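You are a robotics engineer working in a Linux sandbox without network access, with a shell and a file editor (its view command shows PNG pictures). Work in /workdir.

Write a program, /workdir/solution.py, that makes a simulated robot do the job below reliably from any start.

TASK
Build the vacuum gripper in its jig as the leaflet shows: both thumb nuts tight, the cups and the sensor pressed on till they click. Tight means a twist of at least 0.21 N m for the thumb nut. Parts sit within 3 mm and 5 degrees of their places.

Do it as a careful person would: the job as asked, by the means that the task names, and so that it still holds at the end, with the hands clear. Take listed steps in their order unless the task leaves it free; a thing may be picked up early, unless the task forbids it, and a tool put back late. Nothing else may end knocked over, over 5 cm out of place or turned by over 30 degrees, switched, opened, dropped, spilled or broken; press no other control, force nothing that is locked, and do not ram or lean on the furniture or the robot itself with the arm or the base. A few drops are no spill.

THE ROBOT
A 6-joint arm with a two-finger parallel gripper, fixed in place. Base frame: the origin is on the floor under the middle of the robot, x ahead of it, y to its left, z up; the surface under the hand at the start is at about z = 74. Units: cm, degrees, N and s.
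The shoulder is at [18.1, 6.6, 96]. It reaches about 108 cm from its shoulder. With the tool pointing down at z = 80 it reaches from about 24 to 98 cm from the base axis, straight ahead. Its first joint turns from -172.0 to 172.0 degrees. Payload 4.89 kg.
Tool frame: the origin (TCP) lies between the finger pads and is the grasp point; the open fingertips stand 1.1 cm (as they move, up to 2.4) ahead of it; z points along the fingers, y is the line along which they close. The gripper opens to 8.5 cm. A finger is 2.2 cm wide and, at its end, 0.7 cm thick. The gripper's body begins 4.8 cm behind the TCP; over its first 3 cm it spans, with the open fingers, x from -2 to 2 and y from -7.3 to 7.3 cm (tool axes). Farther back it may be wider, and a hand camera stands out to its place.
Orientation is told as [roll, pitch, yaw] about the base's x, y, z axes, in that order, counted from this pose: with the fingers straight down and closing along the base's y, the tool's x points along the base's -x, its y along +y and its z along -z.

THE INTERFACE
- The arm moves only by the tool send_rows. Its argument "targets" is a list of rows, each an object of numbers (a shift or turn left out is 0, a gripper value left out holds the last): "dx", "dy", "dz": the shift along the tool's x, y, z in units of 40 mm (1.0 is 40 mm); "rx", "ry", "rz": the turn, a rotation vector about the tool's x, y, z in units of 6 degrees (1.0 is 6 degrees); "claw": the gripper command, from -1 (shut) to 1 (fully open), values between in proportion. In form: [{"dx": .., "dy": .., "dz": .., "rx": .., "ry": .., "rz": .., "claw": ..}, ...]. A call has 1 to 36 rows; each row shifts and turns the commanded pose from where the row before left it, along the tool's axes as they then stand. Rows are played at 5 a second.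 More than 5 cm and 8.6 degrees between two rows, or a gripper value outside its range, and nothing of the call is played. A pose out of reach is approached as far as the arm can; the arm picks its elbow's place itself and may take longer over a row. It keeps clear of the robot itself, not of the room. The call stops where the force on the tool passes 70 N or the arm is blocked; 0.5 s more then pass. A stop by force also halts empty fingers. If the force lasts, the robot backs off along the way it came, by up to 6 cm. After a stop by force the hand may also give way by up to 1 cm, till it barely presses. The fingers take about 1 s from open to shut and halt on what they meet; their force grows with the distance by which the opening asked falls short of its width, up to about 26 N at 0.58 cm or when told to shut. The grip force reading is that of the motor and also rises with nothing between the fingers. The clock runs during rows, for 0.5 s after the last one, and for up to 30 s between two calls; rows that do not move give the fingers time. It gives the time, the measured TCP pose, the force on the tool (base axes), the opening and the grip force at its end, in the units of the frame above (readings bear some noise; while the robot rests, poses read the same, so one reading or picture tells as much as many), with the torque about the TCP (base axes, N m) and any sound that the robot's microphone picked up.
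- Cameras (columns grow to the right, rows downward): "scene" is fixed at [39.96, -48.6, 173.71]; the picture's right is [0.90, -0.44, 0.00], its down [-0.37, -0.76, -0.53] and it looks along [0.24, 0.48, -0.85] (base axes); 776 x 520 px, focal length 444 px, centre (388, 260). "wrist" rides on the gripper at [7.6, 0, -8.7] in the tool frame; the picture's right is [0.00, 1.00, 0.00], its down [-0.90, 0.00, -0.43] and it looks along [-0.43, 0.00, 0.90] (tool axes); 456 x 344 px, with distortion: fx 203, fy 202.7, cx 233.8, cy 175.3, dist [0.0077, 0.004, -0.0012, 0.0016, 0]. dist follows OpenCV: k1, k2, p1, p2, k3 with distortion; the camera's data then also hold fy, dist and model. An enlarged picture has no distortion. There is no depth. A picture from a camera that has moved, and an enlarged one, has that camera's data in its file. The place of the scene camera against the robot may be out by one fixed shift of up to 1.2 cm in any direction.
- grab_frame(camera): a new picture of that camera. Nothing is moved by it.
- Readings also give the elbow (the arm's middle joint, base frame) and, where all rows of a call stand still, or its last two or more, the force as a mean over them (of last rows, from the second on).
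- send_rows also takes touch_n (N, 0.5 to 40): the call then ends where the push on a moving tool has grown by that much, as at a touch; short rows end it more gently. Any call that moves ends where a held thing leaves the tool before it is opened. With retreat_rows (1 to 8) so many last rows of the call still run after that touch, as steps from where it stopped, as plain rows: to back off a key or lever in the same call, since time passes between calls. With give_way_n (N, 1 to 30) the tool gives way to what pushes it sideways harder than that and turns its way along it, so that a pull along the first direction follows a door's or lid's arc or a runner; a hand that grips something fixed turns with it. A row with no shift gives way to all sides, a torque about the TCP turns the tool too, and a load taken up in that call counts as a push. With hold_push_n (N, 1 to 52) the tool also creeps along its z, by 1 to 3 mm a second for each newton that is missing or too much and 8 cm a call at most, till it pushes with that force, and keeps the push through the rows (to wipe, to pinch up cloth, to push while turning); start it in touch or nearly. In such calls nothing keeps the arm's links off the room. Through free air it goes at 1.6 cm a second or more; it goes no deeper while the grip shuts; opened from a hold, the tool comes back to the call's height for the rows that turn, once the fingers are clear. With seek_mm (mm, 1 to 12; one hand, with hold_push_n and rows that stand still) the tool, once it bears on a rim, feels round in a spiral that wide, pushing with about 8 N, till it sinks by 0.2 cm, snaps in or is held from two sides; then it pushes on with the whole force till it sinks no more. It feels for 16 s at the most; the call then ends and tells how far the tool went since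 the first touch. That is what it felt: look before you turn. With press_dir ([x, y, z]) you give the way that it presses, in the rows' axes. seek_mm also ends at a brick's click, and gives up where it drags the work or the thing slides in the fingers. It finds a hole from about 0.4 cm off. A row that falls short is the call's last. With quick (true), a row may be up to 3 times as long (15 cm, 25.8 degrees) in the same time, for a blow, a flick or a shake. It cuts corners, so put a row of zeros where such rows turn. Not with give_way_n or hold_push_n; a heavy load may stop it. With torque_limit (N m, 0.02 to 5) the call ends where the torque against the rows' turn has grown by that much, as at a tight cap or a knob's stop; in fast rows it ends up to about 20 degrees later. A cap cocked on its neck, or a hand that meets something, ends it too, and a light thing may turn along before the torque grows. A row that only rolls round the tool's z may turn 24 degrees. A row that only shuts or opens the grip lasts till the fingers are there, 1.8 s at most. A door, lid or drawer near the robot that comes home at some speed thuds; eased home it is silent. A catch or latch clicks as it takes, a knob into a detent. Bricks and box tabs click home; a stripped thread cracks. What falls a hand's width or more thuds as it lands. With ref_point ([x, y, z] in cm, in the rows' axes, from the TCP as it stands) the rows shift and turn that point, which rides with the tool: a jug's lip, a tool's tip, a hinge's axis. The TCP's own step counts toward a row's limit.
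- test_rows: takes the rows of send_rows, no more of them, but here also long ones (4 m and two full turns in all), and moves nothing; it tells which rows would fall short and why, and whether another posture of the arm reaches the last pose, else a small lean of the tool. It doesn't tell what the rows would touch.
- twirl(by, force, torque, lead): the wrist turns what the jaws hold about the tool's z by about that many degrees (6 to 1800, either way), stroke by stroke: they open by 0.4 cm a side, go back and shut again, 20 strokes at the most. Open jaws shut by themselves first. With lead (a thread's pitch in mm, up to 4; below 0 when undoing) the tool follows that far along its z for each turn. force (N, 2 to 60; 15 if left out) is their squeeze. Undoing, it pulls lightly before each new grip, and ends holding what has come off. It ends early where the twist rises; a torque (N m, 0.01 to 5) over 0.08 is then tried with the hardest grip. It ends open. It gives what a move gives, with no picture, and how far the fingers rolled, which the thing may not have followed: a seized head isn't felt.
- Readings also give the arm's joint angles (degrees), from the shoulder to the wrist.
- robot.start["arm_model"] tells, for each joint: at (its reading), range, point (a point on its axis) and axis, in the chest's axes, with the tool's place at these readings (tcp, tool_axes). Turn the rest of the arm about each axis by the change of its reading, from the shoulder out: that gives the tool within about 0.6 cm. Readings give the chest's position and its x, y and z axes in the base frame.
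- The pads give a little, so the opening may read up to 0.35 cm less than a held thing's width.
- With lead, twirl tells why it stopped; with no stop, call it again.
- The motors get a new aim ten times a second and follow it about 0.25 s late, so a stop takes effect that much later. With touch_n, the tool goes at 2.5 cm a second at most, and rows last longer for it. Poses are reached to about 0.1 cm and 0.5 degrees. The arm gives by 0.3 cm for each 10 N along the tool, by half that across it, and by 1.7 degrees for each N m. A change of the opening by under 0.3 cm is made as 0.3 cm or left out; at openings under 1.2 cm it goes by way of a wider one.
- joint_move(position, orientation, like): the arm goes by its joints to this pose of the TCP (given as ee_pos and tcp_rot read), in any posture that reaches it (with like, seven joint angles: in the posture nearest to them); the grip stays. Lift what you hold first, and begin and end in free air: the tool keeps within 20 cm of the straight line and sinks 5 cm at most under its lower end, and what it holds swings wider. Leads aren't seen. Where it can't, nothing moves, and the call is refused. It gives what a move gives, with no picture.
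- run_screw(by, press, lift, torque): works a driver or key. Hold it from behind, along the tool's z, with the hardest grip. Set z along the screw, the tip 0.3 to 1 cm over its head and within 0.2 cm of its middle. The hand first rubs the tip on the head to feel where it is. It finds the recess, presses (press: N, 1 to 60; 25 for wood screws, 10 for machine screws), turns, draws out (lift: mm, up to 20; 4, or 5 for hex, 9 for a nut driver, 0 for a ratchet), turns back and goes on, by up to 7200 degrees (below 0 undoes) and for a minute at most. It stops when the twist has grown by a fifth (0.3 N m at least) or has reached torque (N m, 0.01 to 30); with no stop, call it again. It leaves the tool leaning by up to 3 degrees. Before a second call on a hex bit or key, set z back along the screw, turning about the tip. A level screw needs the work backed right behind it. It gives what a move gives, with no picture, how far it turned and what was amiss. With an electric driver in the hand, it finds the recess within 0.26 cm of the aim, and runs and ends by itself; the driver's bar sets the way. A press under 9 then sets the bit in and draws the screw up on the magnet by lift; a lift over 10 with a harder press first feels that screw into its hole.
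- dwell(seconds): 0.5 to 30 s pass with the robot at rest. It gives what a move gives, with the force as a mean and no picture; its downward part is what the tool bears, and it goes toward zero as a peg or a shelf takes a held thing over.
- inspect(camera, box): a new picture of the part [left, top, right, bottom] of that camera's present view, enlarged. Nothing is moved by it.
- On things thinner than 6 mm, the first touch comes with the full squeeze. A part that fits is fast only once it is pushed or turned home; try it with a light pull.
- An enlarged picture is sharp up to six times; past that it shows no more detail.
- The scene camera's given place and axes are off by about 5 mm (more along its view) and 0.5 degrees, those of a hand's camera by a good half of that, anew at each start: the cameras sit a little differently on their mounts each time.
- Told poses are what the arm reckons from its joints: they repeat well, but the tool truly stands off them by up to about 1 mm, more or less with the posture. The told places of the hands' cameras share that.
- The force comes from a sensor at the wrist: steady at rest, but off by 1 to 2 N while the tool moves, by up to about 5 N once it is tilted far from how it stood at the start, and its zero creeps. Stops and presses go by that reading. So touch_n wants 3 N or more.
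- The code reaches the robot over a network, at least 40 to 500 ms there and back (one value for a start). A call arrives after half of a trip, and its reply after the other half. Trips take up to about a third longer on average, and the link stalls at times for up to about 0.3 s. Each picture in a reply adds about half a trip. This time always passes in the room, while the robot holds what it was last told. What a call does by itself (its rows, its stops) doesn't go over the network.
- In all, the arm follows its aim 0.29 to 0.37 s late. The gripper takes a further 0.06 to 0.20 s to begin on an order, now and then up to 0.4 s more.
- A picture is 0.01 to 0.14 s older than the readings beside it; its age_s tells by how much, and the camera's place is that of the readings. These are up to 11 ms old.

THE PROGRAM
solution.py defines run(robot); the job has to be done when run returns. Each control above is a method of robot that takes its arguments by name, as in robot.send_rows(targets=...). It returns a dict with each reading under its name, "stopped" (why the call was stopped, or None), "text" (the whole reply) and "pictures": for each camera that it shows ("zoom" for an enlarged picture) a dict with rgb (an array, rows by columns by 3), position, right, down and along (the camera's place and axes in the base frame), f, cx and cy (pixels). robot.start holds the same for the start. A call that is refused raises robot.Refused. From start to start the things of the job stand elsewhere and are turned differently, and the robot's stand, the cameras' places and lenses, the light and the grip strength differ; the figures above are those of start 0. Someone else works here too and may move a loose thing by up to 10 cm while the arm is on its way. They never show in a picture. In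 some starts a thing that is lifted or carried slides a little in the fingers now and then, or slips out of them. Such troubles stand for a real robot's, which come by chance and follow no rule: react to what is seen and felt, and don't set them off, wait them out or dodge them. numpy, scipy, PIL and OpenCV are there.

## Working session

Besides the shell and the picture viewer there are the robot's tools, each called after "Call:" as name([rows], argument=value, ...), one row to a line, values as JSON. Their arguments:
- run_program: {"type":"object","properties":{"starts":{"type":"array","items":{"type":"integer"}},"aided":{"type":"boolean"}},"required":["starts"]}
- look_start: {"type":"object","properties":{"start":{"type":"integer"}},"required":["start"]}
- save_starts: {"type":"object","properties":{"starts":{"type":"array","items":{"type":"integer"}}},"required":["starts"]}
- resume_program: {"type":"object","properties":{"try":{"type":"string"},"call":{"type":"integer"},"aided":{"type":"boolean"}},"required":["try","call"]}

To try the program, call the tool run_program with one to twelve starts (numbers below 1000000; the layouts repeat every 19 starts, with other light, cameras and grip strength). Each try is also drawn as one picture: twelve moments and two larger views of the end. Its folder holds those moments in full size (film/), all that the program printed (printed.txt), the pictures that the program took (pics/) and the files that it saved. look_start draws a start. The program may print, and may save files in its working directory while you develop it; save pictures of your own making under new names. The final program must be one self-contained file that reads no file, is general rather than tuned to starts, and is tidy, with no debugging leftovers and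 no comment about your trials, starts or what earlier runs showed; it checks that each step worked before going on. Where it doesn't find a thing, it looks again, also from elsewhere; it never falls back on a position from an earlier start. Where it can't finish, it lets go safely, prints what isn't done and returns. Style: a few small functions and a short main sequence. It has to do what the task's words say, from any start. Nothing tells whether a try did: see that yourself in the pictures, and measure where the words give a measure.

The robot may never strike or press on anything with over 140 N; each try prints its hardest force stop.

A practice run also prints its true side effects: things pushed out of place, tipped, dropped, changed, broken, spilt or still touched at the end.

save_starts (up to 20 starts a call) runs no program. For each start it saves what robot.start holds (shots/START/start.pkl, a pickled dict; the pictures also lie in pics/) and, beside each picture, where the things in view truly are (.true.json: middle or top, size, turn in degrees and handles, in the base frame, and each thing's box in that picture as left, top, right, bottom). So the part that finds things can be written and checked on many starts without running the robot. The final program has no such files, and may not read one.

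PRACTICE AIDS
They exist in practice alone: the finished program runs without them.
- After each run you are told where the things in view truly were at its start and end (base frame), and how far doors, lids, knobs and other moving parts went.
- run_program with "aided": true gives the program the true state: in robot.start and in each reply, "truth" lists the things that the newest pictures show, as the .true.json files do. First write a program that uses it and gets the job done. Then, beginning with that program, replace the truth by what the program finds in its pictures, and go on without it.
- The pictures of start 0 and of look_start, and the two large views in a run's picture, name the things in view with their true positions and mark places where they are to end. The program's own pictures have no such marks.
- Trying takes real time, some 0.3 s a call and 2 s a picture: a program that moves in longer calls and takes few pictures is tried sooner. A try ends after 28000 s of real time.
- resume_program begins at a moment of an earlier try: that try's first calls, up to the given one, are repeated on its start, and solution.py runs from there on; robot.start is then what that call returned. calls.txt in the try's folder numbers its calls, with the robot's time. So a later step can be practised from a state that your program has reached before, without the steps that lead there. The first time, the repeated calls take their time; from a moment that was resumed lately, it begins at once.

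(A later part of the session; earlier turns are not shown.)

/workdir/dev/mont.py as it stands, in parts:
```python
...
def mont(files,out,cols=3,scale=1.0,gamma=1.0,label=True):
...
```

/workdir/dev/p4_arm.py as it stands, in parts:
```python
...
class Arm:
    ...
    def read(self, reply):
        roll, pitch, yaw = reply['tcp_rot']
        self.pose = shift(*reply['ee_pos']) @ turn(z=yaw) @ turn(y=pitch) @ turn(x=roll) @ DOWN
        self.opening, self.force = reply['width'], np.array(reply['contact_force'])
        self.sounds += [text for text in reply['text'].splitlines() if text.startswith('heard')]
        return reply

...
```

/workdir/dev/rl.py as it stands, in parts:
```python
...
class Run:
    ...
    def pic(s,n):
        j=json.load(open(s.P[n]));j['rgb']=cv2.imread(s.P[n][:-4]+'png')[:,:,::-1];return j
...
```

```bash
cd /workdir; cat dev/p5_table.py
```

```text
# ---------------------------------------------------------------- the table: what is where, and ways through it

Grip = namedtuple('Grip', 'width tips')  # tips: how far above the part's foot the fingertips come
GRIPS = dict(flange=Grip(4.8, 1.2), gasket=Grip(4.8, -.5), manifold=Grip(4.8, .8), ejector=Grip(1.2, 2.05),
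             filter=Grip(1.2, 2.05), beam=Grip(3.6, .15), stem=Grip(1.2, 1.5), keeper=Grip(2.8, -.3),
             nut=Grip(2.8, .3), cup=Grip(2.7, .9), sensor=Grip(1.8, 1.2))
Grasp = namedtuple('Grasp', 'score pose width opening final')  # final: the part can be built in with this grip
APPROACH, STROKE = 3.2, 3.0  # from how far the fingers come at a part; how far they rake one
CALIBRATION_VIEWS = (-90, 22, 0), (-60, 30, 15), (0, 24, -20), (90, 24, 20), (90, 32, 0), (90, 21, -10)


def grasp_options(part):
    """Ways to take a part as (cost, the hand's turn, the point between the fingertips, width, final).

    A part that lies or stands on its head is taken aslant, so that it can be turned by a right angle.
    Ways that cost 1 or more only serve to move the part to a better place."""
    (width, tips), slant, size = GRIPS[part.kind], tilt(part.pose), part.shape.size
    if is_round(part.kind) and 40 < slant < 140:
        toward_top = turn(z=heading(part.pose @ turn(y=-90)))
        for pitch, flip in itertools.product((45, 40, 50, 0, 20, -20, -45), (0, 180)):
            point = apply(part.pose, [0, 0, max(size[2] / 2 + .2, 1.2)]) if pitch > 30 else part.middle
            rotation = toward_top @ turn(y=pitch) @ turn(z=flip) @ DOWN
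            yield (0 if pitch > 30 else 1), rotation, point + rotation[:3, 2] * .6, width, False
        for pitch, flip, aside in itertools.product((0, 20, -20, 45, -45), (0, 180), (0, -.8, .8)):
            rotation = toward_top @ turn(z=90) @ turn(y=pitch) @ turn(z=flip) @ DOWN
            yield 1.3 + abs(aside) / 4, rotation, part.middle + apply(rotation, [aside, 0, .6]), size[2], False
        return
    yaws = range(-120, 121, 5) if is_round(part.kind) else heading(righting(part.pose) @ part.pose) + np.array([0, 180])
    pitches = (-45, 45, 0, -20, 20) if slant >= 140 else (0, -12, 12, -20, 20, -28, 28, -35, 35, -40, -45, 45)
    places = (0, -2.5, 2.5, -5, 5) if is_long(part.kind) else (0,) if is_round(part.kind) else (0, -1.5, 1.5)
    lying = inv(righting(part.pose)) if 6 < slant < 140 else np.eye(4)
    for yaw, pitch, lean, along in itertools.product(yaws, pitches, (0, 4, 8), places):
        corner = 1.1 * np.sin(np.radians(abs(pitch)))  # how much lower a slanting fingertip's corner comes
        point = apply(part.pose, [along, 0, max(tips, corner - .5)])
        rotation = outward(lean, point) @ lying @ turn(z=yaw) @ turn(y=pitch) @ DOWN
        if slant >= 140:
            point = part.middle + rotation[:3, 2] * .5
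        elif part.kind == 'nut':  # so low that slanting fingers must reach down beside it with their corners
            point = point + rotation[:3, 0] * rotation[2, 0]
        final = slant < 2.5 and not pitch and not lean
        cost = 0 if final or slant >= 140 and abs(pitch) == 45 else 1 + abs(pitch) / 60
        unevenness = width * abs(rotation[:3, 1] @ lying[:3, 2]) / size[2]
        yield cost + abs(wrap(yaw)) / 900 + abs(along) / 15 + lean / 16 + 2 * unevenness, rotation, point, width, final


def rakes(part, way, across, side):
    """Poses and openings with one fingertip just behind a round part, for pushing it along the way.

    The hand keeps about to the yaw across, and leans to the given side."""
    wires, runs = part.wires, np.arange(0, 4, .15)
    core = apply(part.pose, line([0, 0, .4], [0, 0, part.shape.size[2] - .4], .5))
    for yaw, pitch, aside in itertools.product((0, 30, -30, 90, -90), (0, 10, 20, 30, 40, 50), (0, 2, -2, 3, -3)):
        rotation, opening = turn(z=across + yaw) @ turn(y=side * pitch) @ DOWN, max(2 * abs(aside) - .7, .1)
        for point, depth in itertools.product(sorted(core, key=lambda point: norm(point - part.middle)), (.25, -.1)):
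            pose = tips_at(point + [0, 0, 1.1 * abs(rotation[2, 0]) - depth], rotation, opening) @ shift(y=aside)
            free = hand_at(pose, opening).distance(wires + runs[:, None, None] * way).min(1) > .3
            if free.any():
                yield shift(*-way * runs[free][0]) @ pose, opening


def gripped(part, pose):
    """The part in the tool frame once the pads have centred it and laid it flat between them."""
    load = Thing(part.kind, inv(pose) @ part.pose)
    if is_round(part.kind):
        axis = load.pose[:3, 2]
        spin = np.cross(axis, axis * [1, 0, 1])
    else:
        side = load.pose[:3, 1] * np.sign(load.pose[1, 1])
        spin = np.cross(side, [0, 1, 0]) * [side[1] > .97, 0, 1]
    nudge(load, np.r_[0, 0, 0, np.degrees(spin)])
    nudge(load, np.r_[0, -load.middle[1], 0, 0, 0, 0])
    return load


class Table:
    """The fixtures, the parts that are built in and those that lie loose, and the arm among them."""

    def __init__(self, arm):
        self.arm, self.level, self.jig = arm, 74.0, None
        self.fixtures, self.loose, self.failed_grasps = [], [], []
        self.done, self.stack = 0, np.eye(4)  # how many steps are done, and the pose of what they have built

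    def seat(self, step):
        """The pose that the step's part has when it is home."""
        return self.stack @ shift(step.x, 0, step.z)

    @property
    def fixed(self):
        return self.fixtures + [Thing(step.kind, self.seat(step)) for step in STEPS[:self.done]]

    def others(self, skip=None):
        return self.fixed + [part for part in self.loose if part is not skip]

    def room(self, pose, opening, skip=None):
        """The least gap that the hand, its load and the wrist would have, up to 2 cm; skip is a part to be taken."""
        things, load = self.others(skip), self.arm.load
        bodies = [hand_at(pose, opening)] + ([Thing(load.kind, pose @ load.pose)] if load and not skip else [])
        joints = wrist_joints(pose)
        return min(*(clearance(body, things) for body in bodies), joints[:, 2].min() - self.level - 7,
                   *(thing.nearest(joints, 8.5) - 6.5 for thing in things))

    def is_clear(self, path, opening, growth):
        """Whether a path keeps its distance; near its ends it may be as tight as they are."""
        poses = [pose for a, b in zip(path, path[1:]) for pose in between(a, b, 1.5)]
        gone = np.r_[0, np.cumsum([norm((a - b)[:3, 3]) for a, b in zip(poses, poses[1:])])]
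        first, last = self.room(path[0], opening), self.room(path[-1], opening)
        needed = np.minimum(first + (gone - 4).clip(0) * growth, last + (gone[-1] - gone - 4).clip(0) * growth) - .15
        return all(self.room(pose, opening) > min(gap, 1.8) for pose, gap in zip(poses[::-1], needed[::-1]))

    def ways(self, start, goal, lowest):
        """Paths: straight, over a bridge of growing height, and those that first back out along the fingers."""
        if min(start[2, 3], goal[2, 3]) > self.level + 9 or norm((start - goal)[:2, 3]) < 5:
            yield [start, goal]
        for out, back in ((0, 0), (6, 0), (0, 6), (6, 6)):
            a, b = start @ shift(z=-out), goal @ shift(z=-back)
            if (not out or in_reach(a)) and (not back or in_reach(b)):
                for z in np.arange(max(a[2, 3], b[2, 3], self.level + lowest), self.level + 42, 2):
                    yield [start, a, raised(a, z), raised(b, z), b, goal]

    def travel(self, goal, opening=None, lowest=9):
        """Goes to a pose by the lowest way that is clear."""
        for growth, path in itertools.product((.33, .05), self.ways(self.arm.pose, goal, lowest)):
            if self.is_clear(path, opening or self.arm.opening, growth):
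                return self.arm.move(*[b for a, b in zip(path, path[1:]) if not np.allclose(a, b)], opening=opening)
        raise Setback('there is no clear way')

    def back_off(self, height):
        """Raises the hand, straight up or back along its fingers, whichever is clearly freer."""
        arm = self.arm
        goals = raised(arm.pose, arm.pose[2, 3] + height), arm.pose @ shift(z=height / arm.pose[2, 2])
        up, back = (np.mean([min(self.room(pose, arm.opening), .5) for pose in between(arm.pose, goal, .7)])
                    for goal in goals)
        arm.move(goals[bool(back > up + .05 and in_reach(goals[1]))], step=1.2)

    def carry(self, goal):
        """Brings the load low over the table to the jig's side, and from there up and across to the goal."""
        arm = self.arm
        x, y, _ = apply(inv(self.stack), arm.held.middle)
        end = inv(self.stack) @ goal @ arm.load.pose
        stops = [end[0, 3]] if abs(y) > 8 else [np.copysign(19, x), end[0, 3]] if abs(x) > 16 else []
        for stop in stops:
            for z in range(2, int(end[2, 3]), 2):
                aside = shift(*(np.array([stop, np.copysign(11, y), z]) - end[:3, 3]))
                pose = self.stack @ aside @ end @ inv(arm.load.pose)
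                if in_reach(pose) and self.room(pose, arm.opening) > 1.8:
                    self.travel(pose, lowest=0)
                    break
        self.travel(goal, lowest=0)

    def face(self, target, distance, yaw=0, sight=15, pitch=0, opening=None):
        """Brings the wrist camera to about that distance from the target."""
        for back, lean, spin in itertools.product((0, 5, 12, 20), range(0, 45, 4), (yaw, bearing(target))):
            rotation = outward(lean, target) @ turn(z=spin) @ DOWN @ turn(y=pitch)
            eye = target - (distance + back) * (rotation @ turn(y=-sight))[:3, 2]
            pose = shift(*(eye - apply(rotation, self.arm.mount[:3, 3]))) @ rotation
            if in_reach(pose, 80) and self.room(pose, opening or self.arm.opening) > 1.9:
                return self.travel(pose, opening)
        raise Setback('there is no place to look from')

    # ---- looking

    def locate_jig(self):
        self.arm.move(raised(self.arm.pose, self.level + 36), opening=WIDE)
        for x, y in ((72, 0), (66, -25), (66, 25), (85, 0), (55, 0)):
            self.face(np.array([x, y, self.level]), 48, sight=10)
            view = self.arm.picture()
            self.jig = find_jig(view, self.level)
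            if self.jig:
                self.fixtures = [self.jig, Thing('racks', self.jig.pose), Thing('rests', self.jig.pose)]
                self.fixtures.append(find_leaflet([view], self.jig))
                return
        raise Defeat('the jig is not in sight')

    def survey(self, aside=0, distance=38):
        """Looks over the whole table; returns the pictures."""
        views = []
        for ahead, way in ((-16, 1), (13, -1)):
            for left in (-39, -13, 14, 41)[::way]:
                self.face(self.jig.pose[:3, 3] + [ahead + aside / 2, left + aside, 0], distance, sight=8, opening=WIDE)
                views.append(self.arm.picture(.18, 0, .84, .66))
        if not self.done:
            self.fixtures[-1] = find_leaflet(views[4:], self.jig)
        for view in views:
            self.update(view)
        return views

    def calibrate(self, survey):
        """Finds how the camera sits on the hand and where exactly the jig is, and goes over the survey again."""
        arm, nest = self.arm, apply(self.jig.pose, [[x, y, 2] for x in (-8, 8) for y in (-5, 5)])
        for back in (0, 4, 8):
            views = []
            for yaw, distance, pitch in CALIBRATION_VIEWS:
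                self.face(nest.mean(0), distance + back, yaw, 20, pitch)
                views.append(arm.look(nest, 2))
            arm.correction = fit_camera(views, self.jig, self.loose, arm.correction)
            if support(views, self.jig, self.loose) > .78 - back / 50:
                break
        else:
            raise Defeat('the jig cannot be measured')
        self.level, self.stack, self.loose = self.jig.pose[2, 3], self.jig.pose, []
        for thing in self.fixtures[1:3]:
            thing.pose = self.jig.pose
        for view in survey:
            view.pose = view.told @ arm.correction
            self.update(view)

    def update(self, view):
        still = [part for part in self.loose if not is_gone(view, part)]
        self.loose = merge(still, detect(view, self.level, self.fixed, {step.kind for step in STEPS[self.done:]}))

    def scan(self, spot, distance=30, yaw=0, pitch=0):
        """Looks at a place and what is round it."""
        self.face(spot, distance, yaw, 10, pitch, WIDE)
        self.update(self.arm.picture(.15, 0, .87, .72))

    def scan_jig(self):
        """Looks on the jig and under what stands in it, from the front and from the back."""
        for pitch, x in itertools.product((30, -25), (-8, 8)):
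            self.scan(apply(self.jig.pose, [x, 0, 2]), 26, 0, pitch)

    def unseen_share(self, part, yaw, pitch):
        """How much of a part the camera would miss if it faced it so."""
        eye = part.middle - 22 * (turn(z=yaw) @ DOWN @ turn(y=pitch - 15))[:3, 2]
        return hidden(eye, part.wires + [0, 0, .3], self.others(part)).mean()

    def examine(self, part, yaw=0):
        """Looks at a loose part from close by; returns it as it is found there, or None, and the picture."""
        yaw, pitch = min((yaw, 0), (0, 35), (0, -20), key=lambda side: max(self.unseen_share(part, *side), .3))
        self.face(part.middle, 21 + part.shape.size[0] / 2.5, yaw, pitch=pitch)
        view = self.arm.look(part.corners, 4)
        part.merit = 0 if is_round(part.kind) else .9 + fit([view], part, [.3, .3, .3, 2, 2, 2], self.others(part))
        if part.merit < 1.6:
            self.loose.remove(part)
        self.update(view)
        for other in self.loose:
            if other.kind == part.kind and norm(other.middle - part.middle) < 2 + part.shape.size[0] / 8:
                return other, view
        self.scan(part.middle, 30, yaw - np.copysign(60, yaw))
        return None, view

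    def sight_stack(self, view, count, spread, *hiding):
        """Fits the pose of the first so many parts, which have some play in the jig."""
        if count:
            stack = Thing('stack', self.stack, stack_shape(count))
            fit([view], stack, [spread, spread, .001, .001, .001, 5 * spread], [self.jig, *hiding], .15 + 1.6 * spread)
            self.stack = stack.pose

    def sight_whole(self):
        """Measures the jig and what is built in it against each other, in one picture from above."""
        stack = Thing('stack', self.stack, stack_shape(self.done))
        self.face(stack.middle, 32, side_yaw(self.arm.pose), 12)
        view = self.arm.look(np.vstack([self.jig.corners, stack.corners]), 1)
        fit([view], self.jig, [.15, .15, .001, .001, .001, .75], [stack])
        self.sight_stack(view, self.done, .2)

    # ---- taking and putting down

    def clear_fingertips(self, pose, width, opening, part):
        """The grasp's pose, raised a little if the fingertips would meet what the part lies on; or None."""
        lift = max(0, self.level + .1 - hand_at(pose, width).wires[:, 2].min())
        while in_reach(shift(z=lift + 2) @ pose) and in_reach(shift(z=lift) @ pose):
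            gap = min(self.room(shift(z=lift) @ pose, at, part) for at in (width, opening))
            if gap > .12:
                return shift(z=lift) @ pose
            lift += max(.14 - gap, .1)
            if lift > .7:
                break

    def plan_grasp(self, part, yaw=None, least=-9):
        """The grasp with the most room and the best view for its cost, or None."""
        best, options = None, sorted(grasp_options(part), key=lambda option: option[0])
        for (cost, rotation, point, width, final), (play, penalty) in itertools.product(options, ((1.3, 0), (.7, .35))):
            if 1.2 - cost - penalty <= least:
                continue
            pose = self.clear_fingertips(tips_at(point, rotation, width), width, width + play, part)
            if pose is None:
                continue
            way = [pose @ shift(z=-back) for back in (0, APPROACH / 2, APPROACH)]
            gap, eye = min(self.room(at, width + play, part) for at in way), apply(way[-1], self.arm.mount[:3, 3])
            cost += .5 * any(thing.nearest(line(eye, part.middle, .4)[:-3], .4) < .4 for thing in self.others(part))
            cost += .7 * sum(norm((pose - old)[:3, 3]) < 1.5 and norm(rotvec(inv(old) @ pose)) < 25
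                             for old in self.failed_grasps)
            cost += 0 if yaw is None else min(abs(lean_and_yaw(pose)[3] - yaw) / 60, .2)
            score = min(gap, 1.2) - cost - penalty
            if (gap > .12 and score > least and in_reach(way[-1])
                    and clearance(hand_at(pose, width + play), [part]) > .1):
                best, least = Grasp(score, pose, width, width + play, final), score
        return best

    def measure(self, views, part):
        """Fits a loose part to pictures from two sides; False if it does not fit them."""
        others = self.others(part)
        lying, propped = 40 < tilt(part.pose) < 140, part.wires[:, 2].min() > self.level + .15
        roll = 8 if lying or part.kind == 'keeper' else 3 * (propped or tilt(part.pose) % 180 > 1) + .01
        pitch = 8 if is_long(part.kind) else roll
        spread, axes = [.5, .5, .6 if pitch > 1 else .02, roll, pitch, 3], turn(z=heading(part.pose))
        moves = shifts([1, 0, 0], np.linspace(-2.1, 2.1, 8)) if is_long(part.kind) else np.outer((-4, 4), np.eye(6)[5])
        fit_again(views, part, moves, spread, others, .5, axes)
        if not is_gone(views[1], part) and fit_propped(views, part, self.level, others):
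            fit_again(views, part, moves, spread, others, .3, axes)
        if part.kind in ('ejector', 'filter') and is_upside_down(views[1], part):
            part.pose = part.pose @ shift(z=part.shape.size[2]) @ turn(x=180)
        unseen = len(views[1].outline(part, others)[0]) < 25
        return unseen or support(views[1:], part, others) > .4 and not is_gone(views[1], part)

    def approach(self, grasp):
        """Brings the open fingers over a loose part; the grasp counts as failed till it has held."""
        self.failed_grasps.append(grasp.pose)
        self.travel(grasp.pose @ shift(z=-APPROACH), grasp.opening)

    def size_up(self, part, view):
        """Measures a loose part in the view and in a second picture; returns the best grasp, or None."""
        grasp = self.plan_grasp(part)
        if grasp:
            self.approach(grasp)
        else:
            self.face(part.middle, 18, side_yaw(self.arm.pose), 30)
        if not self.measure([view, self.arm.look(part.corners, 1)], part):
            self.loose.remove(part)
            raise Setback(f'the {part.kind} is not where it was')
        return self.plan_grasp(part, lean_and_yaw(self.failed_grasps.pop())[3] if grasp else None)

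    def take(self, part, grasp):
        """Grips a loose part and lifts it."""
        arm = self.arm
        self.approach(grasp)
        arm.move(grasp.pose, step=1, touch_n=6)
        if norm((arm.pose - grasp.pose)[:3, 3]) > .4:
            raise Setback(f'the fingers met something at the {part.kind}')
        if part.shape.size[2] < 1 and -gripped(part, arm.pose).middle[2] + finger_tip(grasp.width) < .35:
            arm.rise(-1, step=.15, touch_n=3)  # a thin part only holds with the fingertips down on what it lies on
        arm.grip(0)
        self.loose.remove(part)
        if abs(arm.opening - grasp.width) > .5:
            arm.grip(grasp.opening)
            raise Setback(f'the fingers missed the {part.kind}')
        self.failed_grasps.pop()
        arm.load = gripped(part, arm.pose)
        rolls = [[0, 0, 0, roll, 0, 0] for roll in (-30, -15, 15, 30) if tilt(part.pose) > 6 and is_long(part.kind)]
        spread = np.array([.08, .04, .03, .3, .3, .3]) * (1 if grasp.final else 4)
        self.sight_load(arm.look(arm.held.corners, .5), rolls, spread)
        self.back_off(2)

    def sight_load(self, view, moves, spread):
        """Fits the load's pose in the fingers; False if it does not show where it could be."""
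        held = self.arm.held
        seen = fit_again([view], held, moves, spread, self.fixed, .2, self.arm.pose) > .35
        if seen:
            self.arm.load.pose = inv(self.arm.pose) @ held.pose
        return seen

    def follow_slide(self, view, farthest=2):
        """Finds the load again if it has slid along the fingers; False if it cannot."""
        slides = shifts([0, 0, np.sign(farthest)], np.arange(.25, abs(farthest) + .1, .25))
        return self.sight_load(view, slides, [.05, .03, .12, .2, .6, .2])

    def is_leaning(self, part):
        """Whether it is the keeper with one long edge on the table; the fingers would tip it up."""
        return part.kind == 'keeper' and abs(part.pose[2, 1]) > .2 and part.middle[2] < self.level + 1.9

    def lay_flat(self, strip):
        """Pushes a leaning strip over with shut fingers."""
        side = strip.pose[:3, 2] * [1, 1, 0] / norm(strip.pose[:2, 2])
        ways = (side, -side) if abs(strip.pose[2, 1]) > .95 else (side,)
        for lean, along, way, yaw in itertools.product((0, 8, 16), (0, -2, 2), ways, (0, 180)):
            point = np.r_[apply(strip.pose, [along, 0, .3])[:2], max(strip.corners[:, 2].max() - 1.3, self.level + .75)]
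            pose = tips_at(point, outward(lean, point) @ turn(z=heading(strip.pose) + yaw) @ DOWN, 0)
            start, end = shift(*-3.4 * way) @ pose, shift(*.5 * way) @ pose
            if all(in_reach(at, 80) and self.room(at, 0, strip) > .15 for at in (start, pose, end)):
                self.travel(shift(z=APPROACH) @ start, .1)
                self.arm.move(start, end, step=.5, touch_n=8)
                return self.arm.rise(APPROACH)
        raise Setback(f'there is no room to lay the {strip.kind} flat')

    def plan_rake(self, part):
        """A clear stroke that pushes a round part away from the jig's middle line: start, end and opening."""
        across, side = heading(self.jig.pose) - 90, -np.copysign(1, apply(inv(self.jig.pose), part.middle)[1])
        for margin, angle in itertools.product((.3, .12), (0, 30, -30, 60, -60, 90, -90)):
            way = apply(turn(z=across + angle), [side, 0, 0])
            slides = [shift(*way * far) for far in line(.7, STROKE, .7)]
            if all(clearance(Thing(part.kind, slide @ part.pose), self.others(part), .1) > -.25 for slide in slides):
                for start, opening in rakes(part, way, across, side):
                    path = [(start @ shift(z=-back), None) for back in line(0, APPROACH, .9)]
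                    path += [(slide @ start, part) for slide in slides]
                    if all(in_reach(pose) and self.room(pose, opening, skip) > margin for pose, skip in path):
                        return start, slides[-1] @ start, opening
        raise Setback(f'there is no room to get at the {part.kind}')

    def rake_out(self, part):
        start, end, opening = self.plan_rake(part)
        self.travel(start @ shift(z=-APPROACH), opening)
        self.arm.move(start, end, step=.4, touch_n=8)
        self.back_off(APPROACH)

    def plan_rest(self):
        """Where the hand has to go to put its load on free table, nearer to upright if it can be, and easy to take."""
        held, pose, width = self.arm.held, self.arm.pose, self.arm.opening
        upright = righting(held.pose)
        over = [turn(*pose[:3, 1] * angle) for angle in (-90, 90)] if tilt(held.pose) > 140 else []
        spots = [self.jig.pose[:3, 3] + [x, y, 0] for x in (-13, -18, -23) for y in range(-40, 41, 4)]
        spots.sort(key=lambda spot: norm(spot - held.middle) + 3 * max(0, norm((spot - SHOULDER)[:2]) - 72))
        for space, swing, spot in itertools.product((2.0, 1.2, .7), (upright, *over, np.eye(4)), spots):
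            rotation = shift(*-(swing @ held.pose)[:3, 3]) @ swing @ held.pose
            most_drop = .35 if is_round(held.kind) and swing is upright else max(.7, 1.9 - space)
            for spin in (0, 45, -45, 90, -90, 135, -135, 180):
                part = resting(held.kind, turn(z=spin) @ rotation, spot)
                goal = part.pose @ inv(self.arm.load.pose)
                drop = self.level + .05 - hand_at(goal, width).wires[:, 2].min()
                if drop > most_drop or tilt(goal @ DOWN) > 56:
                    break
                if (part.corners[:, 0].min() > self.jig.pose[0, 3] - 28 and in_reach(goal, 78)
                        and clearance(part, self.others(), 4) > 1.7 * space
                        and self.room(goal, width + 1.2) > space - .1
                        and (space < 1 or not is_round(held.kind) or self.plan_grasp(part, least=.5))):
                    return shift(z=max(drop, 0)) @ goal
        raise Setback(f'there is no room to put the {held.kind} down')

    def put_down(self):
        """Leaves the load on free table and draws the hand back."""
        arm, goal = self.arm, self.plan_rest()
        self.travel(shift(z=2) @ goal)
        arm.move(shift(z=-.15) @ goal, step=.3, touch_n=4)
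        part = arm.held
        arm.relax()
        arm.release()
        self.loose.append(part)
        part.merit = 1.7
        arm.move(arm.pose @ shift(z=-APPROACH), step=1.5)
```

```bash
cd /workdir; cat dev/p6_task.py; cat dev/place.py; cat tmp/cfg.py; cat tmp/t_d33.py; cat dev/rl.py
```

```text
# ---------------------------------------------------------------- the job

PRESS, TWIST = 26, .3  # N on a cup or the sensor; N m on a nut
PITCH, THREAD = 1.25, .8  # the studs' pitch in mm; how far above its seat a nut takes the thread
WHOLE_THREAD = 2120  # a nut that has turned by more than this has run all the way down
PRESSED_ON = 'cup', 'sensor'


def wanted(table, kind):
    """The best seen loose parts of the kind, and whether they are as many as are still needed."""
    needed = sum(step.kind == kind for step in STEPS[table.done:])
    parts = sorted((part for part in table.loose if part.kind == kind), key=lambda part: -part.merit)[:needed]
    return parts, len(parts) == needed


def check_doubtful(table):
    for part in sorted(table.loose, key=lambda part: part.merit)[:6]:
        if part in table.loose and (part.merit < 1.6 or part not in wanted(table, part.kind)[0]):
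            table.examine(part)


def easiest(table, parts):
    """The part to take first and the hand's yaw for it; one that has fallen onto the work comes before the others."""
    grasps = {part: grasp for part in parts if (grasp := table.plan_grasp(part))}
    if not grasps:
        return parts[0], 0
    part = max(grasps, key=lambda part: grasps[part].score + 3 * (part.middle[2] > table.level + 3))
    return part, lean_and_yaw(grasps[part].pose)[3]


def find(table, kind):
    """A loose part of the kind and a close picture of it; searches first while any such part is amiss."""
    searches = [lambda: check_doubtful(table), lambda: table.survey(7, 34), table.scan_jig,
                lambda: table.survey(-7, 42), lambda: table.survey(0, 28)]
    misses = 0
    for _ in range(20):
        parts, complete = wanted(table, kind)
        if searches and (not complete or misses > 1):
            searches.pop(0)()
            misses = 0
        elif parts:
            part, view = table.examine(*easiest(table, parts))
            if part:
                return part, view
            misses += 1
    raise Defeat(f'no {kind} is to be found')


def make_room(table, part):
    """Moves aside a loose neighbour that keeps the fingers from a part, or else rakes the part out."""
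    for other in sorted(table.loose, key=lambda other: clearance(part, [other], 8)):
        if other is not part and clearance(part, [other], 8) < 5 and table.plan_grasp(other):
            other, view = table.examine(other)
            if other and (grasp := table.size_up(other, view)):
                table.take(other, grasp)
                table.put_down()
            return
    if not is_round(part.kind):
        raise Setback(f'there is no room to take the {part.kind}')
    table.rake_out(part)


def fetch(table, kind):
    """Ends with a part of the kind in a grip that it can be built in with."""
    for _ in range(6):
        part, view = find(table, kind)
        if table.is_leaning(part):
            table.lay_flat(part)
        elif grasp := table.size_up(part, view):
            table.take(part, grasp)
            if grasp.final:
                return
            table.put_down()
        else:
            make_room(table, part)
    raise Setback(f'the {kind} cannot be got into a good grip')


def line_up(table, step):
    """Holds the load just over its place, after a look at both."""
    arm, load = table.arm, table.arm.load
    over = table.seat(step) @ shift(z=step.entry + 2)
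    if is_round(load.kind):
        load.pose = load.pose @ turn(z=-heading(DOWN @ load.pose))
    flips = [load.pose @ turn(z=angle) for angle in (0, 180)]
    load.pose = min(flips, key=lambda pose: abs(lean_and_yaw(over @ inv(pose))[3] - lean_and_yaw(arm.pose)[3] - 10))
    table.carry(over @ inv(load.pose))
    view = arm.look(np.vstack([arm.held.corners, arm.held.corners - [0, 0, 2.5]]), .5)
    if not table.follow_slide(view) or tilt(DOWN @ load.pose) > 8:
        raise Setback(f'the {load.kind} has slid in the fingers')
    table.sight_stack(view, table.done, .06, arm.held)
    arm.settle(table.seat(step) @ shift(z=step.entry + .35) @ inv(load.pose))


def height(table, step):
    """How far the load is above its seat."""
    return (inv(table.seat(step)) @ table.arm.held.pose)[2, 3]


def lower(table, step):
    """Lowers the load as far as the fingers can go with it, feeling for the hole where it meets a rim."""
    arm = table.arm
    overhang = finger_tip(arm.opening) - arm.load.pose[2, 3]
    end = THREAD if step.kind == 'nut' else (overhang + .3) * (overhang > -.05)
    for _ in range(6):
        arm.rise(end - .15 - height(table, step), step=.3, touch_n=7)
        stuck = height(table, step)
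        if stuck > end + .22:
            arm.play([{}] * 3, hold_push_n=9)
        if height(table, step) > max(end + .7, stuck - .3):
            arm.play([{}] * 4, hold_push_n=10, seek_mm=3)
        arm.relax()
        if height(table, step) < end + .7:
            return
        if height(table, step) > stuck - .15:
            break
    raise Setback(f'the {step.kind} does not go in')


def push_till_click(arm, force=PRESS, **options):
    arm.sounds.clear()
    arm.play([{}] * 8, hold_push_n=force, **options)
    arm.relax()
    return any('snap' in sound or 'click' in sound for sound in arm.sounds)


def press_home(table, step):
    """Presses the load on till it clicks, and lets go."""
    arm = table.arm
    arm.rise(.2 - height(table, step), step=.3, touch_n=5)
    on_rim = height(table, step) > step.entry - .12
    load, arm.load = arm.load, None
    if not (on_rim and push_till_click(arm, seek_mm=2) or push_till_click(arm)):
        arm.load = load
        table.follow_slide(arm.look(arm.held.corners, 1), -1)
        if height(table, step) < step.entry + .15:
            arm.release()
        raise Setback(f'the {step.kind} did not click')
    arm.release()


def hand_over(table, point, opening):
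    """The upright hand's pose, its fingers across the jig, with its fingertips at the point."""
    return tips_at(point, turn(z=side_yaw(table.arm.pose) + heading(table.stack) - 90) @ DOWN, opening)


def press_top(table, part, force):
    """Presses with shut fingers on a part that sits loosely on its place; True if it clicks."""
    arm, top = table.arm, hand_over(table, apply(part.pose, [0, 0, part.shape.size[2]]), 0)
    table.travel(shift(z=1) @ top, .1)
    arm.settle(shift(z=.5) @ top)
    clicked = push_till_click(arm, force)
    arm.rise(3, step=1.5)
    return clicked


def screw_down(table, nut):
    """Turns a nut that sits on its stud till the twist stops it; returns by how much."""
    arm, grip = table.arm, hand_over(table, apply(nut.pose, [0, 0, GRIPS['nut'].tips]), 2.8)
    if arm.pose[2, 3] > grip[2, 3] + 1:
        table.travel(shift(z=2.5) @ grip, 4)
    arm.settle(grip)
    turned = 0
    for _ in range(6):
        reply = arm.read(arm.robot.twirl(by=1800, force=20, torque=TWIST, lead=PITCH))
        turned += reply.get('fingers rolled', 0)
        if 'torque asked for' in reply['text']:
            arm.read(arm.robot.twirl(by=90, force=20, torque=TWIST + .08, lead=PITCH))
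            arm.rise(4, step=1.5)
            return turned
    raise Setback('the nut does not get tight')


def look_at_seat(table, step, yaw):
    """A close picture of the step's place, by which the stack's pose is brought up to date."""
    table.face(apply(table.seat(step), [0, 0, 1]), 17 + SHAPES[step.kind].size[2], yaw, 26)
    view = table.arm.look(Thing(step.kind, table.seat(step)).corners, 3 if is_round(step.kind) else 1)
    table.sight_stack(view, table.done + 1, .15)
    return view


def is_home(table, step, part):
    return bool(part) and abs((inv(table.seat(step)) @ part.pose)[2, 3]) < .35 and tilt(part.pose) < 3


def seen_at_seat(table, step, expected=False):
    """The step's part as it is seen on or over its seat, or None. One picture does if it shows it home as expected."""
    views, lifts = [], shifts([0, 0, 1], np.arange(.4, step.entry + .4, .4))
    for yaw in np.array([1, -1]) * side_yaw(table.arm.pose):
        views.append(look_at_seat(table, step, yaw))
        part = Thing(step.kind, table.seat(step))
        share = fit_again(views, part, lifts, [.1, .1, .3, .5, .5, .3], table.fixed, .25)
        if min(shows_paint(view, part, table.fixed) for view in views) < .4:
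            share = 0
        if expected and share > .7 and is_home(table, step, part):
            break
    if share and not is_round(step.kind):
        share += fit_propped(views, part, table.level, table.fixed)
    return part if share > (.45 if expected and not is_round(step.kind) else .65) else None


def tighten(table, step, nut):
    """Screws a nut home. The twist may rise early, so short of the whole thread a new grip has to confirm it."""
    for _ in range(4):
        turned = screw_down(table, nut)
        nut = seen_at_seat(table, step, turned > WHOLE_THREAD) or nut
        if turned > WHOLE_THREAD or turned < 30 and is_home(table, step, nut):
            return
    raise Setback('the nut is tight before it is down')


def build_in(table, step):
    """Brings the load home and lets go."""
    arm = table.arm
    line_up(table, step)
    if step.kind in PRESSED_ON:
        press_home(table, step)
    else:
        lower(table, step)
        foot = np.r_[arm.held.pose[:2, 3], table.seat(step)[2, 3] + THREAD]
        arm.release()
        if step.kind == 'nut':
            return tighten(table, step, Thing('nut', shift(*foot)))
    arm.rise(4, step=1.5)
    if not is_home(table, step, seen_at_seat(table, step, True)) and step.kind not in PRESSED_ON:
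        raise Setback(f'the {step.kind} is not home')


def finish_in_place(table, step):
    """Fastens the step's part if it has come to rest on its place; True if it is home. Else it counts as loose."""
    part = seen_at_seat(table, step)
    if not part:
        return False
    table.loose = [other for other in table.loose if part.distance(other.middle) > 0]
    if step.kind == 'nut':
        tighten(table, step, part)
        return True
    for force in (PRESS, PRESS + 6) if step.kind in PRESSED_ON else ():
        if part and press_top(table, part, force):
            return True
        part = seen_at_seat(table, step)
    if part and not is_home(table, step, part):
        part.merit = 2
        table.loose = merge(table.loose, [part])
    return is_home(table, step, part)


def recover(table):
    """Gets the hand into free air, empty, and takes a new look at what was under it."""
    arm = table.arm
    spot = np.r_[arm.pose[:2, 3], table.level]
    if not arm.load and .3 < arm.opening < 5:
        arm.release()
    if arm.pose[2, 3] < table.level + 16:
        table.back_off(5)
    arm.move(raised(arm.pose, max(arm.pose[2, 3] + 1, table.level + 16)), step=1.5)
    if arm.load:
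        table.follow_slide(arm.look(arm.held.corners, 1))
        table.put_down()
    else:
        table.scan(spot)


def do(table, step):
    for attempt in range(14):
        try:
            if attempt:
                recover(table)
                if finish_in_place(table, step):
                    return
            fetch(table, step.kind)
            return build_in(table, step)
        except Setback as setback:
            print(f'Trying again: {setback}.')
    raise Defeat(f'the {step.kind} could not be built in')


def square_up(table):
    """Brings the gripper back in line by an outer cup if it has been pushed askew; the jig leaves it some play."""
    arm = table.arm
    for _ in range(3):
        table.sight_whole()
        askew = {cup: (inv(table.jig.pose) @ table.seat(cup))[1, 3] for cup in (STEPS[-5], STEPS[-2])}
        cup = max(askew, key=lambda cup: abs(askew[cup]))
        if abs(askew[cup]) < .15:
            return
        look_at_seat(table, cup, side_yaw(arm.pose))
        push = -askew[cup] - np.copysign(.17, askew[cup])  # cup and stem give a little before the rest follows
        grip = hand_over(table, apply(table.seat(cup), [0, push, GRIPS['cup'].tips]), 2.8)
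        table.travel(shift(z=2.5) @ grip, 4.6)
        arm.settle(grip)
        arm.grip(2.5)
        arm.release()
        arm.rise(4, step=1.5)


def withdraw(table):
    """Puts down what is still held and takes the hand clear."""
    arm = table.arm
    with contextlib.suppress(Setback):
        if arm.load:
            recover(table)
    with contextlib.suppress(Setback):
        if arm.load:
            arm.rise(table.level - arm.held.corners[:, 2].min(), step=.4, touch_n=4)
            arm.release()
    with contextlib.suppress(Setback):
        arm.move(raised(arm.pose, table.level + 30))


def run(robot):
    table = Table(Arm(robot))
    try:
        table.locate_jig()
        table.calibrate(table.survey())
        for step in STEPS:
            do(table, step)
            table.done += 1
        square_up(table)
        print('The gripper is built.')
    except (Setback, Defeat, robot.Refused) as trouble:
        print(f'Stopped: {trouble}. Not built in:', ', '.join(step.kind for step in STEPS[table.done:]))
    withdraw(table)

# ======== DEV ONLY: parts put on fixtures
import random
def run(robot):
    table=Table(Arm(robot));arm=table.arm
    table.locate_jig();table.calibrate(table.survey())
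    pickle.dump(dict(call=NC[0],corr=arm.correction,mount=arm.mount,level=table.level,stack=table.stack,done=0,**{k:[(t.kind,t.pose,t.merit) for t in getattr(table,k)] for k in('fixtures','loose')}),open('state00.pkl','wb'))
    r=random.Random(int(table.jig.pose[0,3]*1000))
    for kind,x,y,z,lean in SCENES(r):
        try:
            fetch(table,kind)
            opts=[]
            for yaw in range(0,360,15):
                p=resting(kind,turn(z=yaw)@turn(y=lean)@turn(z=-heading(arm.held.pose))@shift(*-arm.held.pose[:3,3])@arm.held.pose,apply(table.jig.pose,[x,y,z]))
                g=p.pose@inv(arm.load.pose)
                if in_reach(g): opts.append((table.room(g,arm.opening+1.2,table),yaw,g))
            _,_,g=max(opts,key=lambda o:o[:2])
            table.travel(shift(z=2)@g);arm.move(shift(z=-.8)@g,step=.3,touch_n=4);part=arm.held;arm.relax();arm.release();arm.move(arm.pose@shift(z=-APPROACH),step=1.5)
            log('PLACED',kind,x,y,z,lean,sh(part))
            table.loose=[p for p in table.loose if p.kind!=kind or norm(p.middle-part.middle)>3]
            table.survey()
            try: got,_=find(table,kind);log('RESULT found',sh(got),'off %.2f'%norm(got.middle-part.middle))
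            except Defeat as e:
                log('RESULT FAILED',kind,x,y,z,lean)
                for yaw,pitch in((0,0),(0,35),(0,-20),(90,20)): table.face(part.middle,22,yaw,pitch=pitch);table.update(arm.look(part.corners,4))
                if lean: break
                part.merit=2;table.loose.append(part);g=table.plan_grasp(part);table.take(part,g);table.put_down()
        except (Setback,Defeat) as e:
            log('HARNESS',repr(e))
            try: recover(table)
            except Setback: pass
    try: fetch(table,kind);table.put_down();log('RESULT last fetched')
    except (Setback,Defeat) as e: log('RESULT last FAILED',repr(e))
    withdraw(table)

def SCENES(r):
    s=lambda:r.choice([-1,1])
    return [('filter',-29.6,3.7,1.2,0),('filter',-27.5+r.uniform(-5,5),-3.4,1.2,0),('filter',s()*r.uniform(8,13),s()*r.uniform(3.2,4.5),.84,0),('filter',s()*r.uniform(8,12),s()*3.6,.84,45)]
exec(open('dev/rl.py').read())
import time
_id=identify;VERB=[0]
def identify(*a):
    p=_id(*a)
    if VERB[0]: print('      id',a[2],len(a[4]),ps(p.pose),'%.2f'%p.merit)
    return p
def test(run,done,ds,kinds=None):
    r=Run(run);st=r.state(done)
    fixed=st['fixtures']+[Thing(s.kind,st['stack']@shift(s.x,0,s.z)) for s in STEPS[:done]]
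    for d in ds:
        t0=time.time();v=r.view(r.D[d]);F=detect(v,r.level,fixed,kinds or {s.kind for s in STEPS[done:]})
        print(run,d,'%.1fs'%(time.time()-t0),' '.join('%s%s %.2f'%(p.kind,ps(p.pose),p.merit) for p in F),flush=True)
if __name__=='__main__':
    test('033_start2',10,(237,249,251,252),{'stem'})
    test('033_start3',4,(74,80,89,90,91),{'filter'})
    test('033_start4',18,range(601,620))
    VERB[0]=1;test('033_start3',13,(311,312),{'nut'})
"""offline access to a run: Run(dir).view(call) etc."""
import re,json,sys,os,pickle,glob,numpy as np
exec(''.join(open(f).read() for f in sorted(glob.glob('/workdir/dev/p[1-9]_*.py'))))
np.set_printoptions(precision=2,suppress=True,linewidth=200)
def ps(T): return '(%.2f %.2f %.2f|%.1f %.1f %.1f)'%(*T[:3,3],*Rotation.from_matrix(T[:3,:3]).as_euler('xyz',degrees=True))
import warnings;warnings.simplefilter('ignore')
class Run:
    def __init__(s,name):
        s.d=d='/workdir/runs/%s/'%name;s.R={};s.W={};s.lines=open(d+'log.txt').read().split('\n');s.D={};last=0
        for l in s.lines:
            m=re.match(r'\s*\. (\d+) \((\S+) (\S+) (\S+)\|(\S+) (\S+) (\S+)\).* w([\d.]+) t',l)
            if m:
                v=list(map(float,m.groups()[1:]));last=int(m[1]);s.R[last]=shift(*v[:3])@turn(z=v[5])@turn(y=v[4])@turn(x=v[3])@DOWN;s.W[last]=v[6]
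            for k in re.findall(r' d(\d\d\d)\b',l): s.D[int(k)]=last+1
        s.P=dict(zip([int(l.split()[0]) for l in open(d+'calls.txt') if 'inspect' in l],sorted(glob.glob(d+'pics/*_zoom.json'),key=lambda f:int(os.path.basename(f).split('_')[0]))))
        s.st=s.state(int(sorted(glob.glob(d+"state*.pkl"))[0][-6:-4]));s.mount,s.corr,s.level=s.st['mount'],s.st['corr'],s.st['level']
    def state(s,k):
        st=pickle.load(open(s.d+'state%02d.pkl'%k,'rb'))
        for n in('fixtures','built','loose'):
            L=[]
            for kind,pose,merit in st.get(n,()): t=Thing(kind,pose);t.merit=merit;L.append(t)
            st[n]=L
        return st
    def pic(s,n):
        j=json.load(open(s.P[n]));j['rgb']=cv2.imread(s.P[n][:-4]+'png')[:,:,::-1];return j
    def view(s,n,reading=True,corr=None):
        k=max(k for k in s.R if k<n);j=s.pic(n)
        return View(j,s.R[k]@s.mount if reading else camera_pose(j),s.corr if corr is None else corr,hand_at(s.R[k],s.W[k]))
def draw(view,things,scale=1.5):
    im=cv2.resize(((view.image[:,:,::-1].clip(0,255)/255.)**.8*255).astype(np.uint8),None,fx=scale,fy=scale,interpolation=cv2.INTER_CUBIC)
    for k,(t,o) in enumerate(things):
        U=view.outline(t,o)[1]
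        for u in U: cv2.circle(im,tuple(np.round(((u+.5)*scale-.5)*8).astype(int).tolist()),8,[(0,0,255),(255,0,255),(0,255,255)][k%3],-1,cv2.LINE_AA,3)
    return im
```

```bash
cd /workdir; grep -n -E "RESULT FAILED" -A14 runs/040_start3/log.txt | grep -E "RESULT|update| d[0-9]{3}" | cut -c1-200 | head -40; cat dev/mont.py; ls runs/040_start3 | head -5; cat dev/dbg.py | head -70
```

```text
199:RESULT FAILED filter -29.6 3.7 1.2 0
201-update d094 + stem(72.19 -41.48 73.95|-0.0 -0.0 -0.0) m2.00 - 
203-update d095 + stem(72.14 -41.49 73.95|0.0 -0.0 -0.0) m2.03 - 
205-update d096 + stem(72.27 -41.51 73.95|0.0 -0.0 0.0) m2.05 - 
207-update d097 +  - 
213- fit sight_load filter 0.93 d [ 0.11 -0.01  0.01] [-0. -0.  0.] (68.37 -37.50 74.42|-0.2 0.1 -15.0) d098
344:RESULT FAILED filter -32.44460274797251 -3.4 1.2 0
346-update d156 +  - 
348-update d157 +  - 
350-update d158 +  - 
352-update d159 +  - 
358- fit sight_load filter 0.95 d [ 0.01 -0.01 -0.  ] [-0.1  0.  -0. ] (75.60 -40.37 75.18|-0.1 -0.2 14.9) d160
491:RESULT FAILED filter 10.192618140070783 -4.052197868549329 0.84 0
493-update d220 +  - 
495-update d221 +  - 
497-update d222 +  - 
499-update d223 +  - 
505- fit sight_load filter 0.98 d [-0.01 -0.02 -0.  ] [-0. -0.  0.] (76.06 2.43 74.78|0.0 -0.0 -0.0) d224
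642:RESULT FAILED filter -8.783633303645727 3.6 0.84 45
644-update d288 +  - 
646-update d289 +  - 
648-update d290 +  - 
650-update d291 +  - 
import sys,cv2,numpy as np
def mont(files,out,cols=3,scale=1.0,gamma=1.0,label=True):
    ims=[]
    for f in files:
        im=cv2.imread(f) if isinstance(f,str) else f
        if gamma!=1: im=((im/255.)**gamma*255).astype(np.uint8)
        im=cv2.resize(im,None,fx=scale,fy=scale,interpolation=cv2.INTER_CUBIC if scale>1 else cv2.INTER_AREA)
        if isinstance(f,str) and label: cv2.putText(im,f.split('/')[-1][:-4],(4,16),0,.5,(0,0,255),1)
        ims.append(im)
    h=max(i.shape[0] for i in ims);w=max(i.shape[1] for i in ims)
    cols=min(cols,len(ims));rows=-(-len(ims)//cols)
    M=np.zeros((rows*h,cols*w,3),np.uint8)
    for k,i in enumerate(ims): M[k//cols*h:k//cols*h+i.shape[0],k%cols*w:k%cols*w+i.shape[1]]=i
    cv2.imwrite(out,M)
if __name__=='__main__':
    mont(sys.argv[4:],'tmp/v.png',int(sys.argv[1]),float(sys.argv[2]),float(sys.argv[3]))
calls.txt
d001_update.jpg
d002_fit_propped_flange.jpg
d003_fit_propped_flange.jpg
d004_update.jpg


# ======== DEV ONLY
import time,os,pickle,traceback,warnings;warnings.simplefilter('ignore')
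np.set_printoptions(precision=2,suppress=True,linewidth=200)
LOG=open('log.txt','w');NP=[0];DEPTH=[0];T0=time.time();ARM=[None]
def log(*a): print(' '*DEPTH[0]+' '.join(map(str,a)),file=LOG,flush=True)
def ps(T): return '(%.2f %.2f %.2f|%.1f %.1f %.1f)'%(*T[:3,3],*Rotation.from_matrix(T[:3,:3]).as_euler('xyz',degrees=True))
def sh(x):
    if isinstance(x,Thing): return '%s%s m%.2f'%(x.kind,ps(x.pose),x.merit)
    if isinstance(x,Grasp): return 'G%s o%.1f %s s%.2f'%(ps(x.pose@DOWN),x.opening,x.final,x.score)
    if isinstance(x,Step): return '%s@%s'%(x.kind,x.x)
    if isinstance(x,np.ndarray): return ps(x) if x.shape==(4,4) else str(x) if x.size<7 else ''
    if isinstance(x,(list,tuple)): return ' '.join(sh(y) for y in x)
    if isinstance(x,float): return '%.2f'%x
    return str(x) if isinstance(x,(str,int,bool,np.bool_,type(None))) else ''
def draw(view,things,tag):
    im=cv2.resize(((view.image[:,:,::-1].clip(0,255)/255.)**.8*255).astype(np.uint8),None,fx=1.5,fy=1.5,interpolation=cv2.INTER_CUBIC)
    for k,(t,o) in enumerate(things):
        U=view.outline(t,o)[1]
        for u in U: cv2.circle(im,tuple(np.round(((u+.5)*1.5-.5)*8).astype(int).tolist()),8,[(0,0,255),(255,0,255),(0,255,255)][k%3],-1,cv2.LINE_AA,3)
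        if len(things)>1 and len(U): cv2.putText(im,'%s %.2f'%(t.kind,t.merit),tuple((U.min(0)*1.5).astype(int).tolist()),0,.45,(0,255,255))
    NP[0]+=1;cv2.imwrite('d%03d_%s.jpg'%(NP[0],tag),im);return 'd%03d'%NP[0]
def trace(owner,name,quiet=False):
    f=getattr(owner,name) if owner else globals()[name]
    def g(*a,**k):
        if not quiet: log('>',name,sh(a),'t%.0f r%.0f'%(ARM[0].time,time.time()-T0))
        DEPTH[0]+=1
        try: r=f(*a,**k)
        except Exception as e:
            DEPTH[0]-=1
            if not getattr(e,'seen',0): log('!!',name,repr(e));e.seen=1
            raise
        DEPTH[0]-=1
        if r is not None: log('<',name,sh(r))
        return r
    setattr(owner,name,g) if owner else globals().__setitem__(name,g)
SKIP=('time','ee_pos','tcp_rot','contact_force','wrist_torque','width','gripper_force','joint angles','elbow','chest position','chest axes','mean force')
_read=Arm.read;NC=[-1]
def read(self,o):
    ARM[0]=self;self.time=o['time'];r=_read(self,o);NC[0]+=1
    ex=[l.replace('the force on the tool changed by as much as was asked','TOUCH').split('; the commanded')[0] for l in o['text'].split('\n') if l and l.split(':')[0] not in SKIP and not l.startswith('joints allow')]
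    log('.',NC[0],ps(self.pose@DOWN),'F%s w%.2f t%.1f'%(self.force,self.opening,o['time']),ex or '');return r
Arm.read=read
_pic=Arm.picture
def picture(self,*a): NC[0]+=1;return _pic(self,*a)
Arm.picture=picture
def wrapfit(name):
    f=globals()[name]
    def g(views,thing,*a,**k):
        old=thing.pose;r=f(views,thing,*a,**k)
        import sys
        who=sys._getframe(1).f_code.co_name
        if who not in('identify','<lambda>','find_jig','fit_again'):
            a=a[name=='fit_again':];others=a[1] if len(a)>1 else ();axes=a[3] if len(a)>3 else np.eye(4)
            d=inv(axes)[:3,:3]@(thing.middle-apply(old,thing.shape.middle));q=inv(axes)[:3,:3]@rotvec(thing.pose@inv(old))
            log('fit',who,thing.kind,'%.2f'%r,'d',d,q.round(1),ps(thing.pose),draw(views[-1],[(thing,others)],who+'_'+thing.kind))
        return r
    globals()[name]=g
wrapfit('fit');wrapfit('fit_again')
QUIET=[0]
_upd=Table.update
def update(self,view):
    old=list(self.loose);_upd(self,view);new=[p for p in self.loose if p not in old]
    log('update',draw(view,[(p,[]) for p in new],'update'),'+',sh(new),'-',sh([p for p in old if p not in self.loose and not any(q.kind==p.kind and norm(q.middle-p.middle)<.6 for q in new)]))
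Table.update=update
for n in('survey','calibrate','examine','size_up','rake_out','take','put_down','scan_jig','lay_flat'): trace(Table,n)
for n in('plan_grasp','plan_rest'): trace(Table,n,True)
for n in('do','line_up','lower','press_home','screw_down','seen_at_seat','finish_in_place','press_top','square_up','recover'): trace(None,n)
trace(None,'height',True);trace(None,'shows_paint',True);trace(None,'is_upside_down',True);trace(None,'make_room')
```

```bash
cd /workdir; cat > tmp/t_40m.py <<'E'
exec(open('dev/rl.py').read())
sys.path.insert(0,'dev');from mont import mont
ims=[]
for run in ('040_start3','040_start1015'):
    r=Run(run)
    ds=[]
    for i,l in enumerate(r.lines):
        if l.startswith('RESULT FAILED'):
            ds.append([int(re.search(r'd(\d\d\d)',x)[1]) for x in r.lines[i+1:i+12] if x.startswith('update')][:4])
    print(run,ds)
    for g in ds:
        for d in g[:2]: ims.append(np.ascontiguousarray(r.pic(r.D[d])['rgb'][:,:,::-1]))
mont(ims,'tmp/v.png',4,.9,.85)
E
python3 tmp/t_40m.py
```

```text
040_start3 [[94, 95, 96, 97], [156, 157, 158, 159], [220, 221, 222, 223], [288, 289, 290, 291]]
040_start1015 [[134, 135, 136, 137], [222, 223, 226, 227], [314, 315, 316, 317], [404, 405, 406, 407]]
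```

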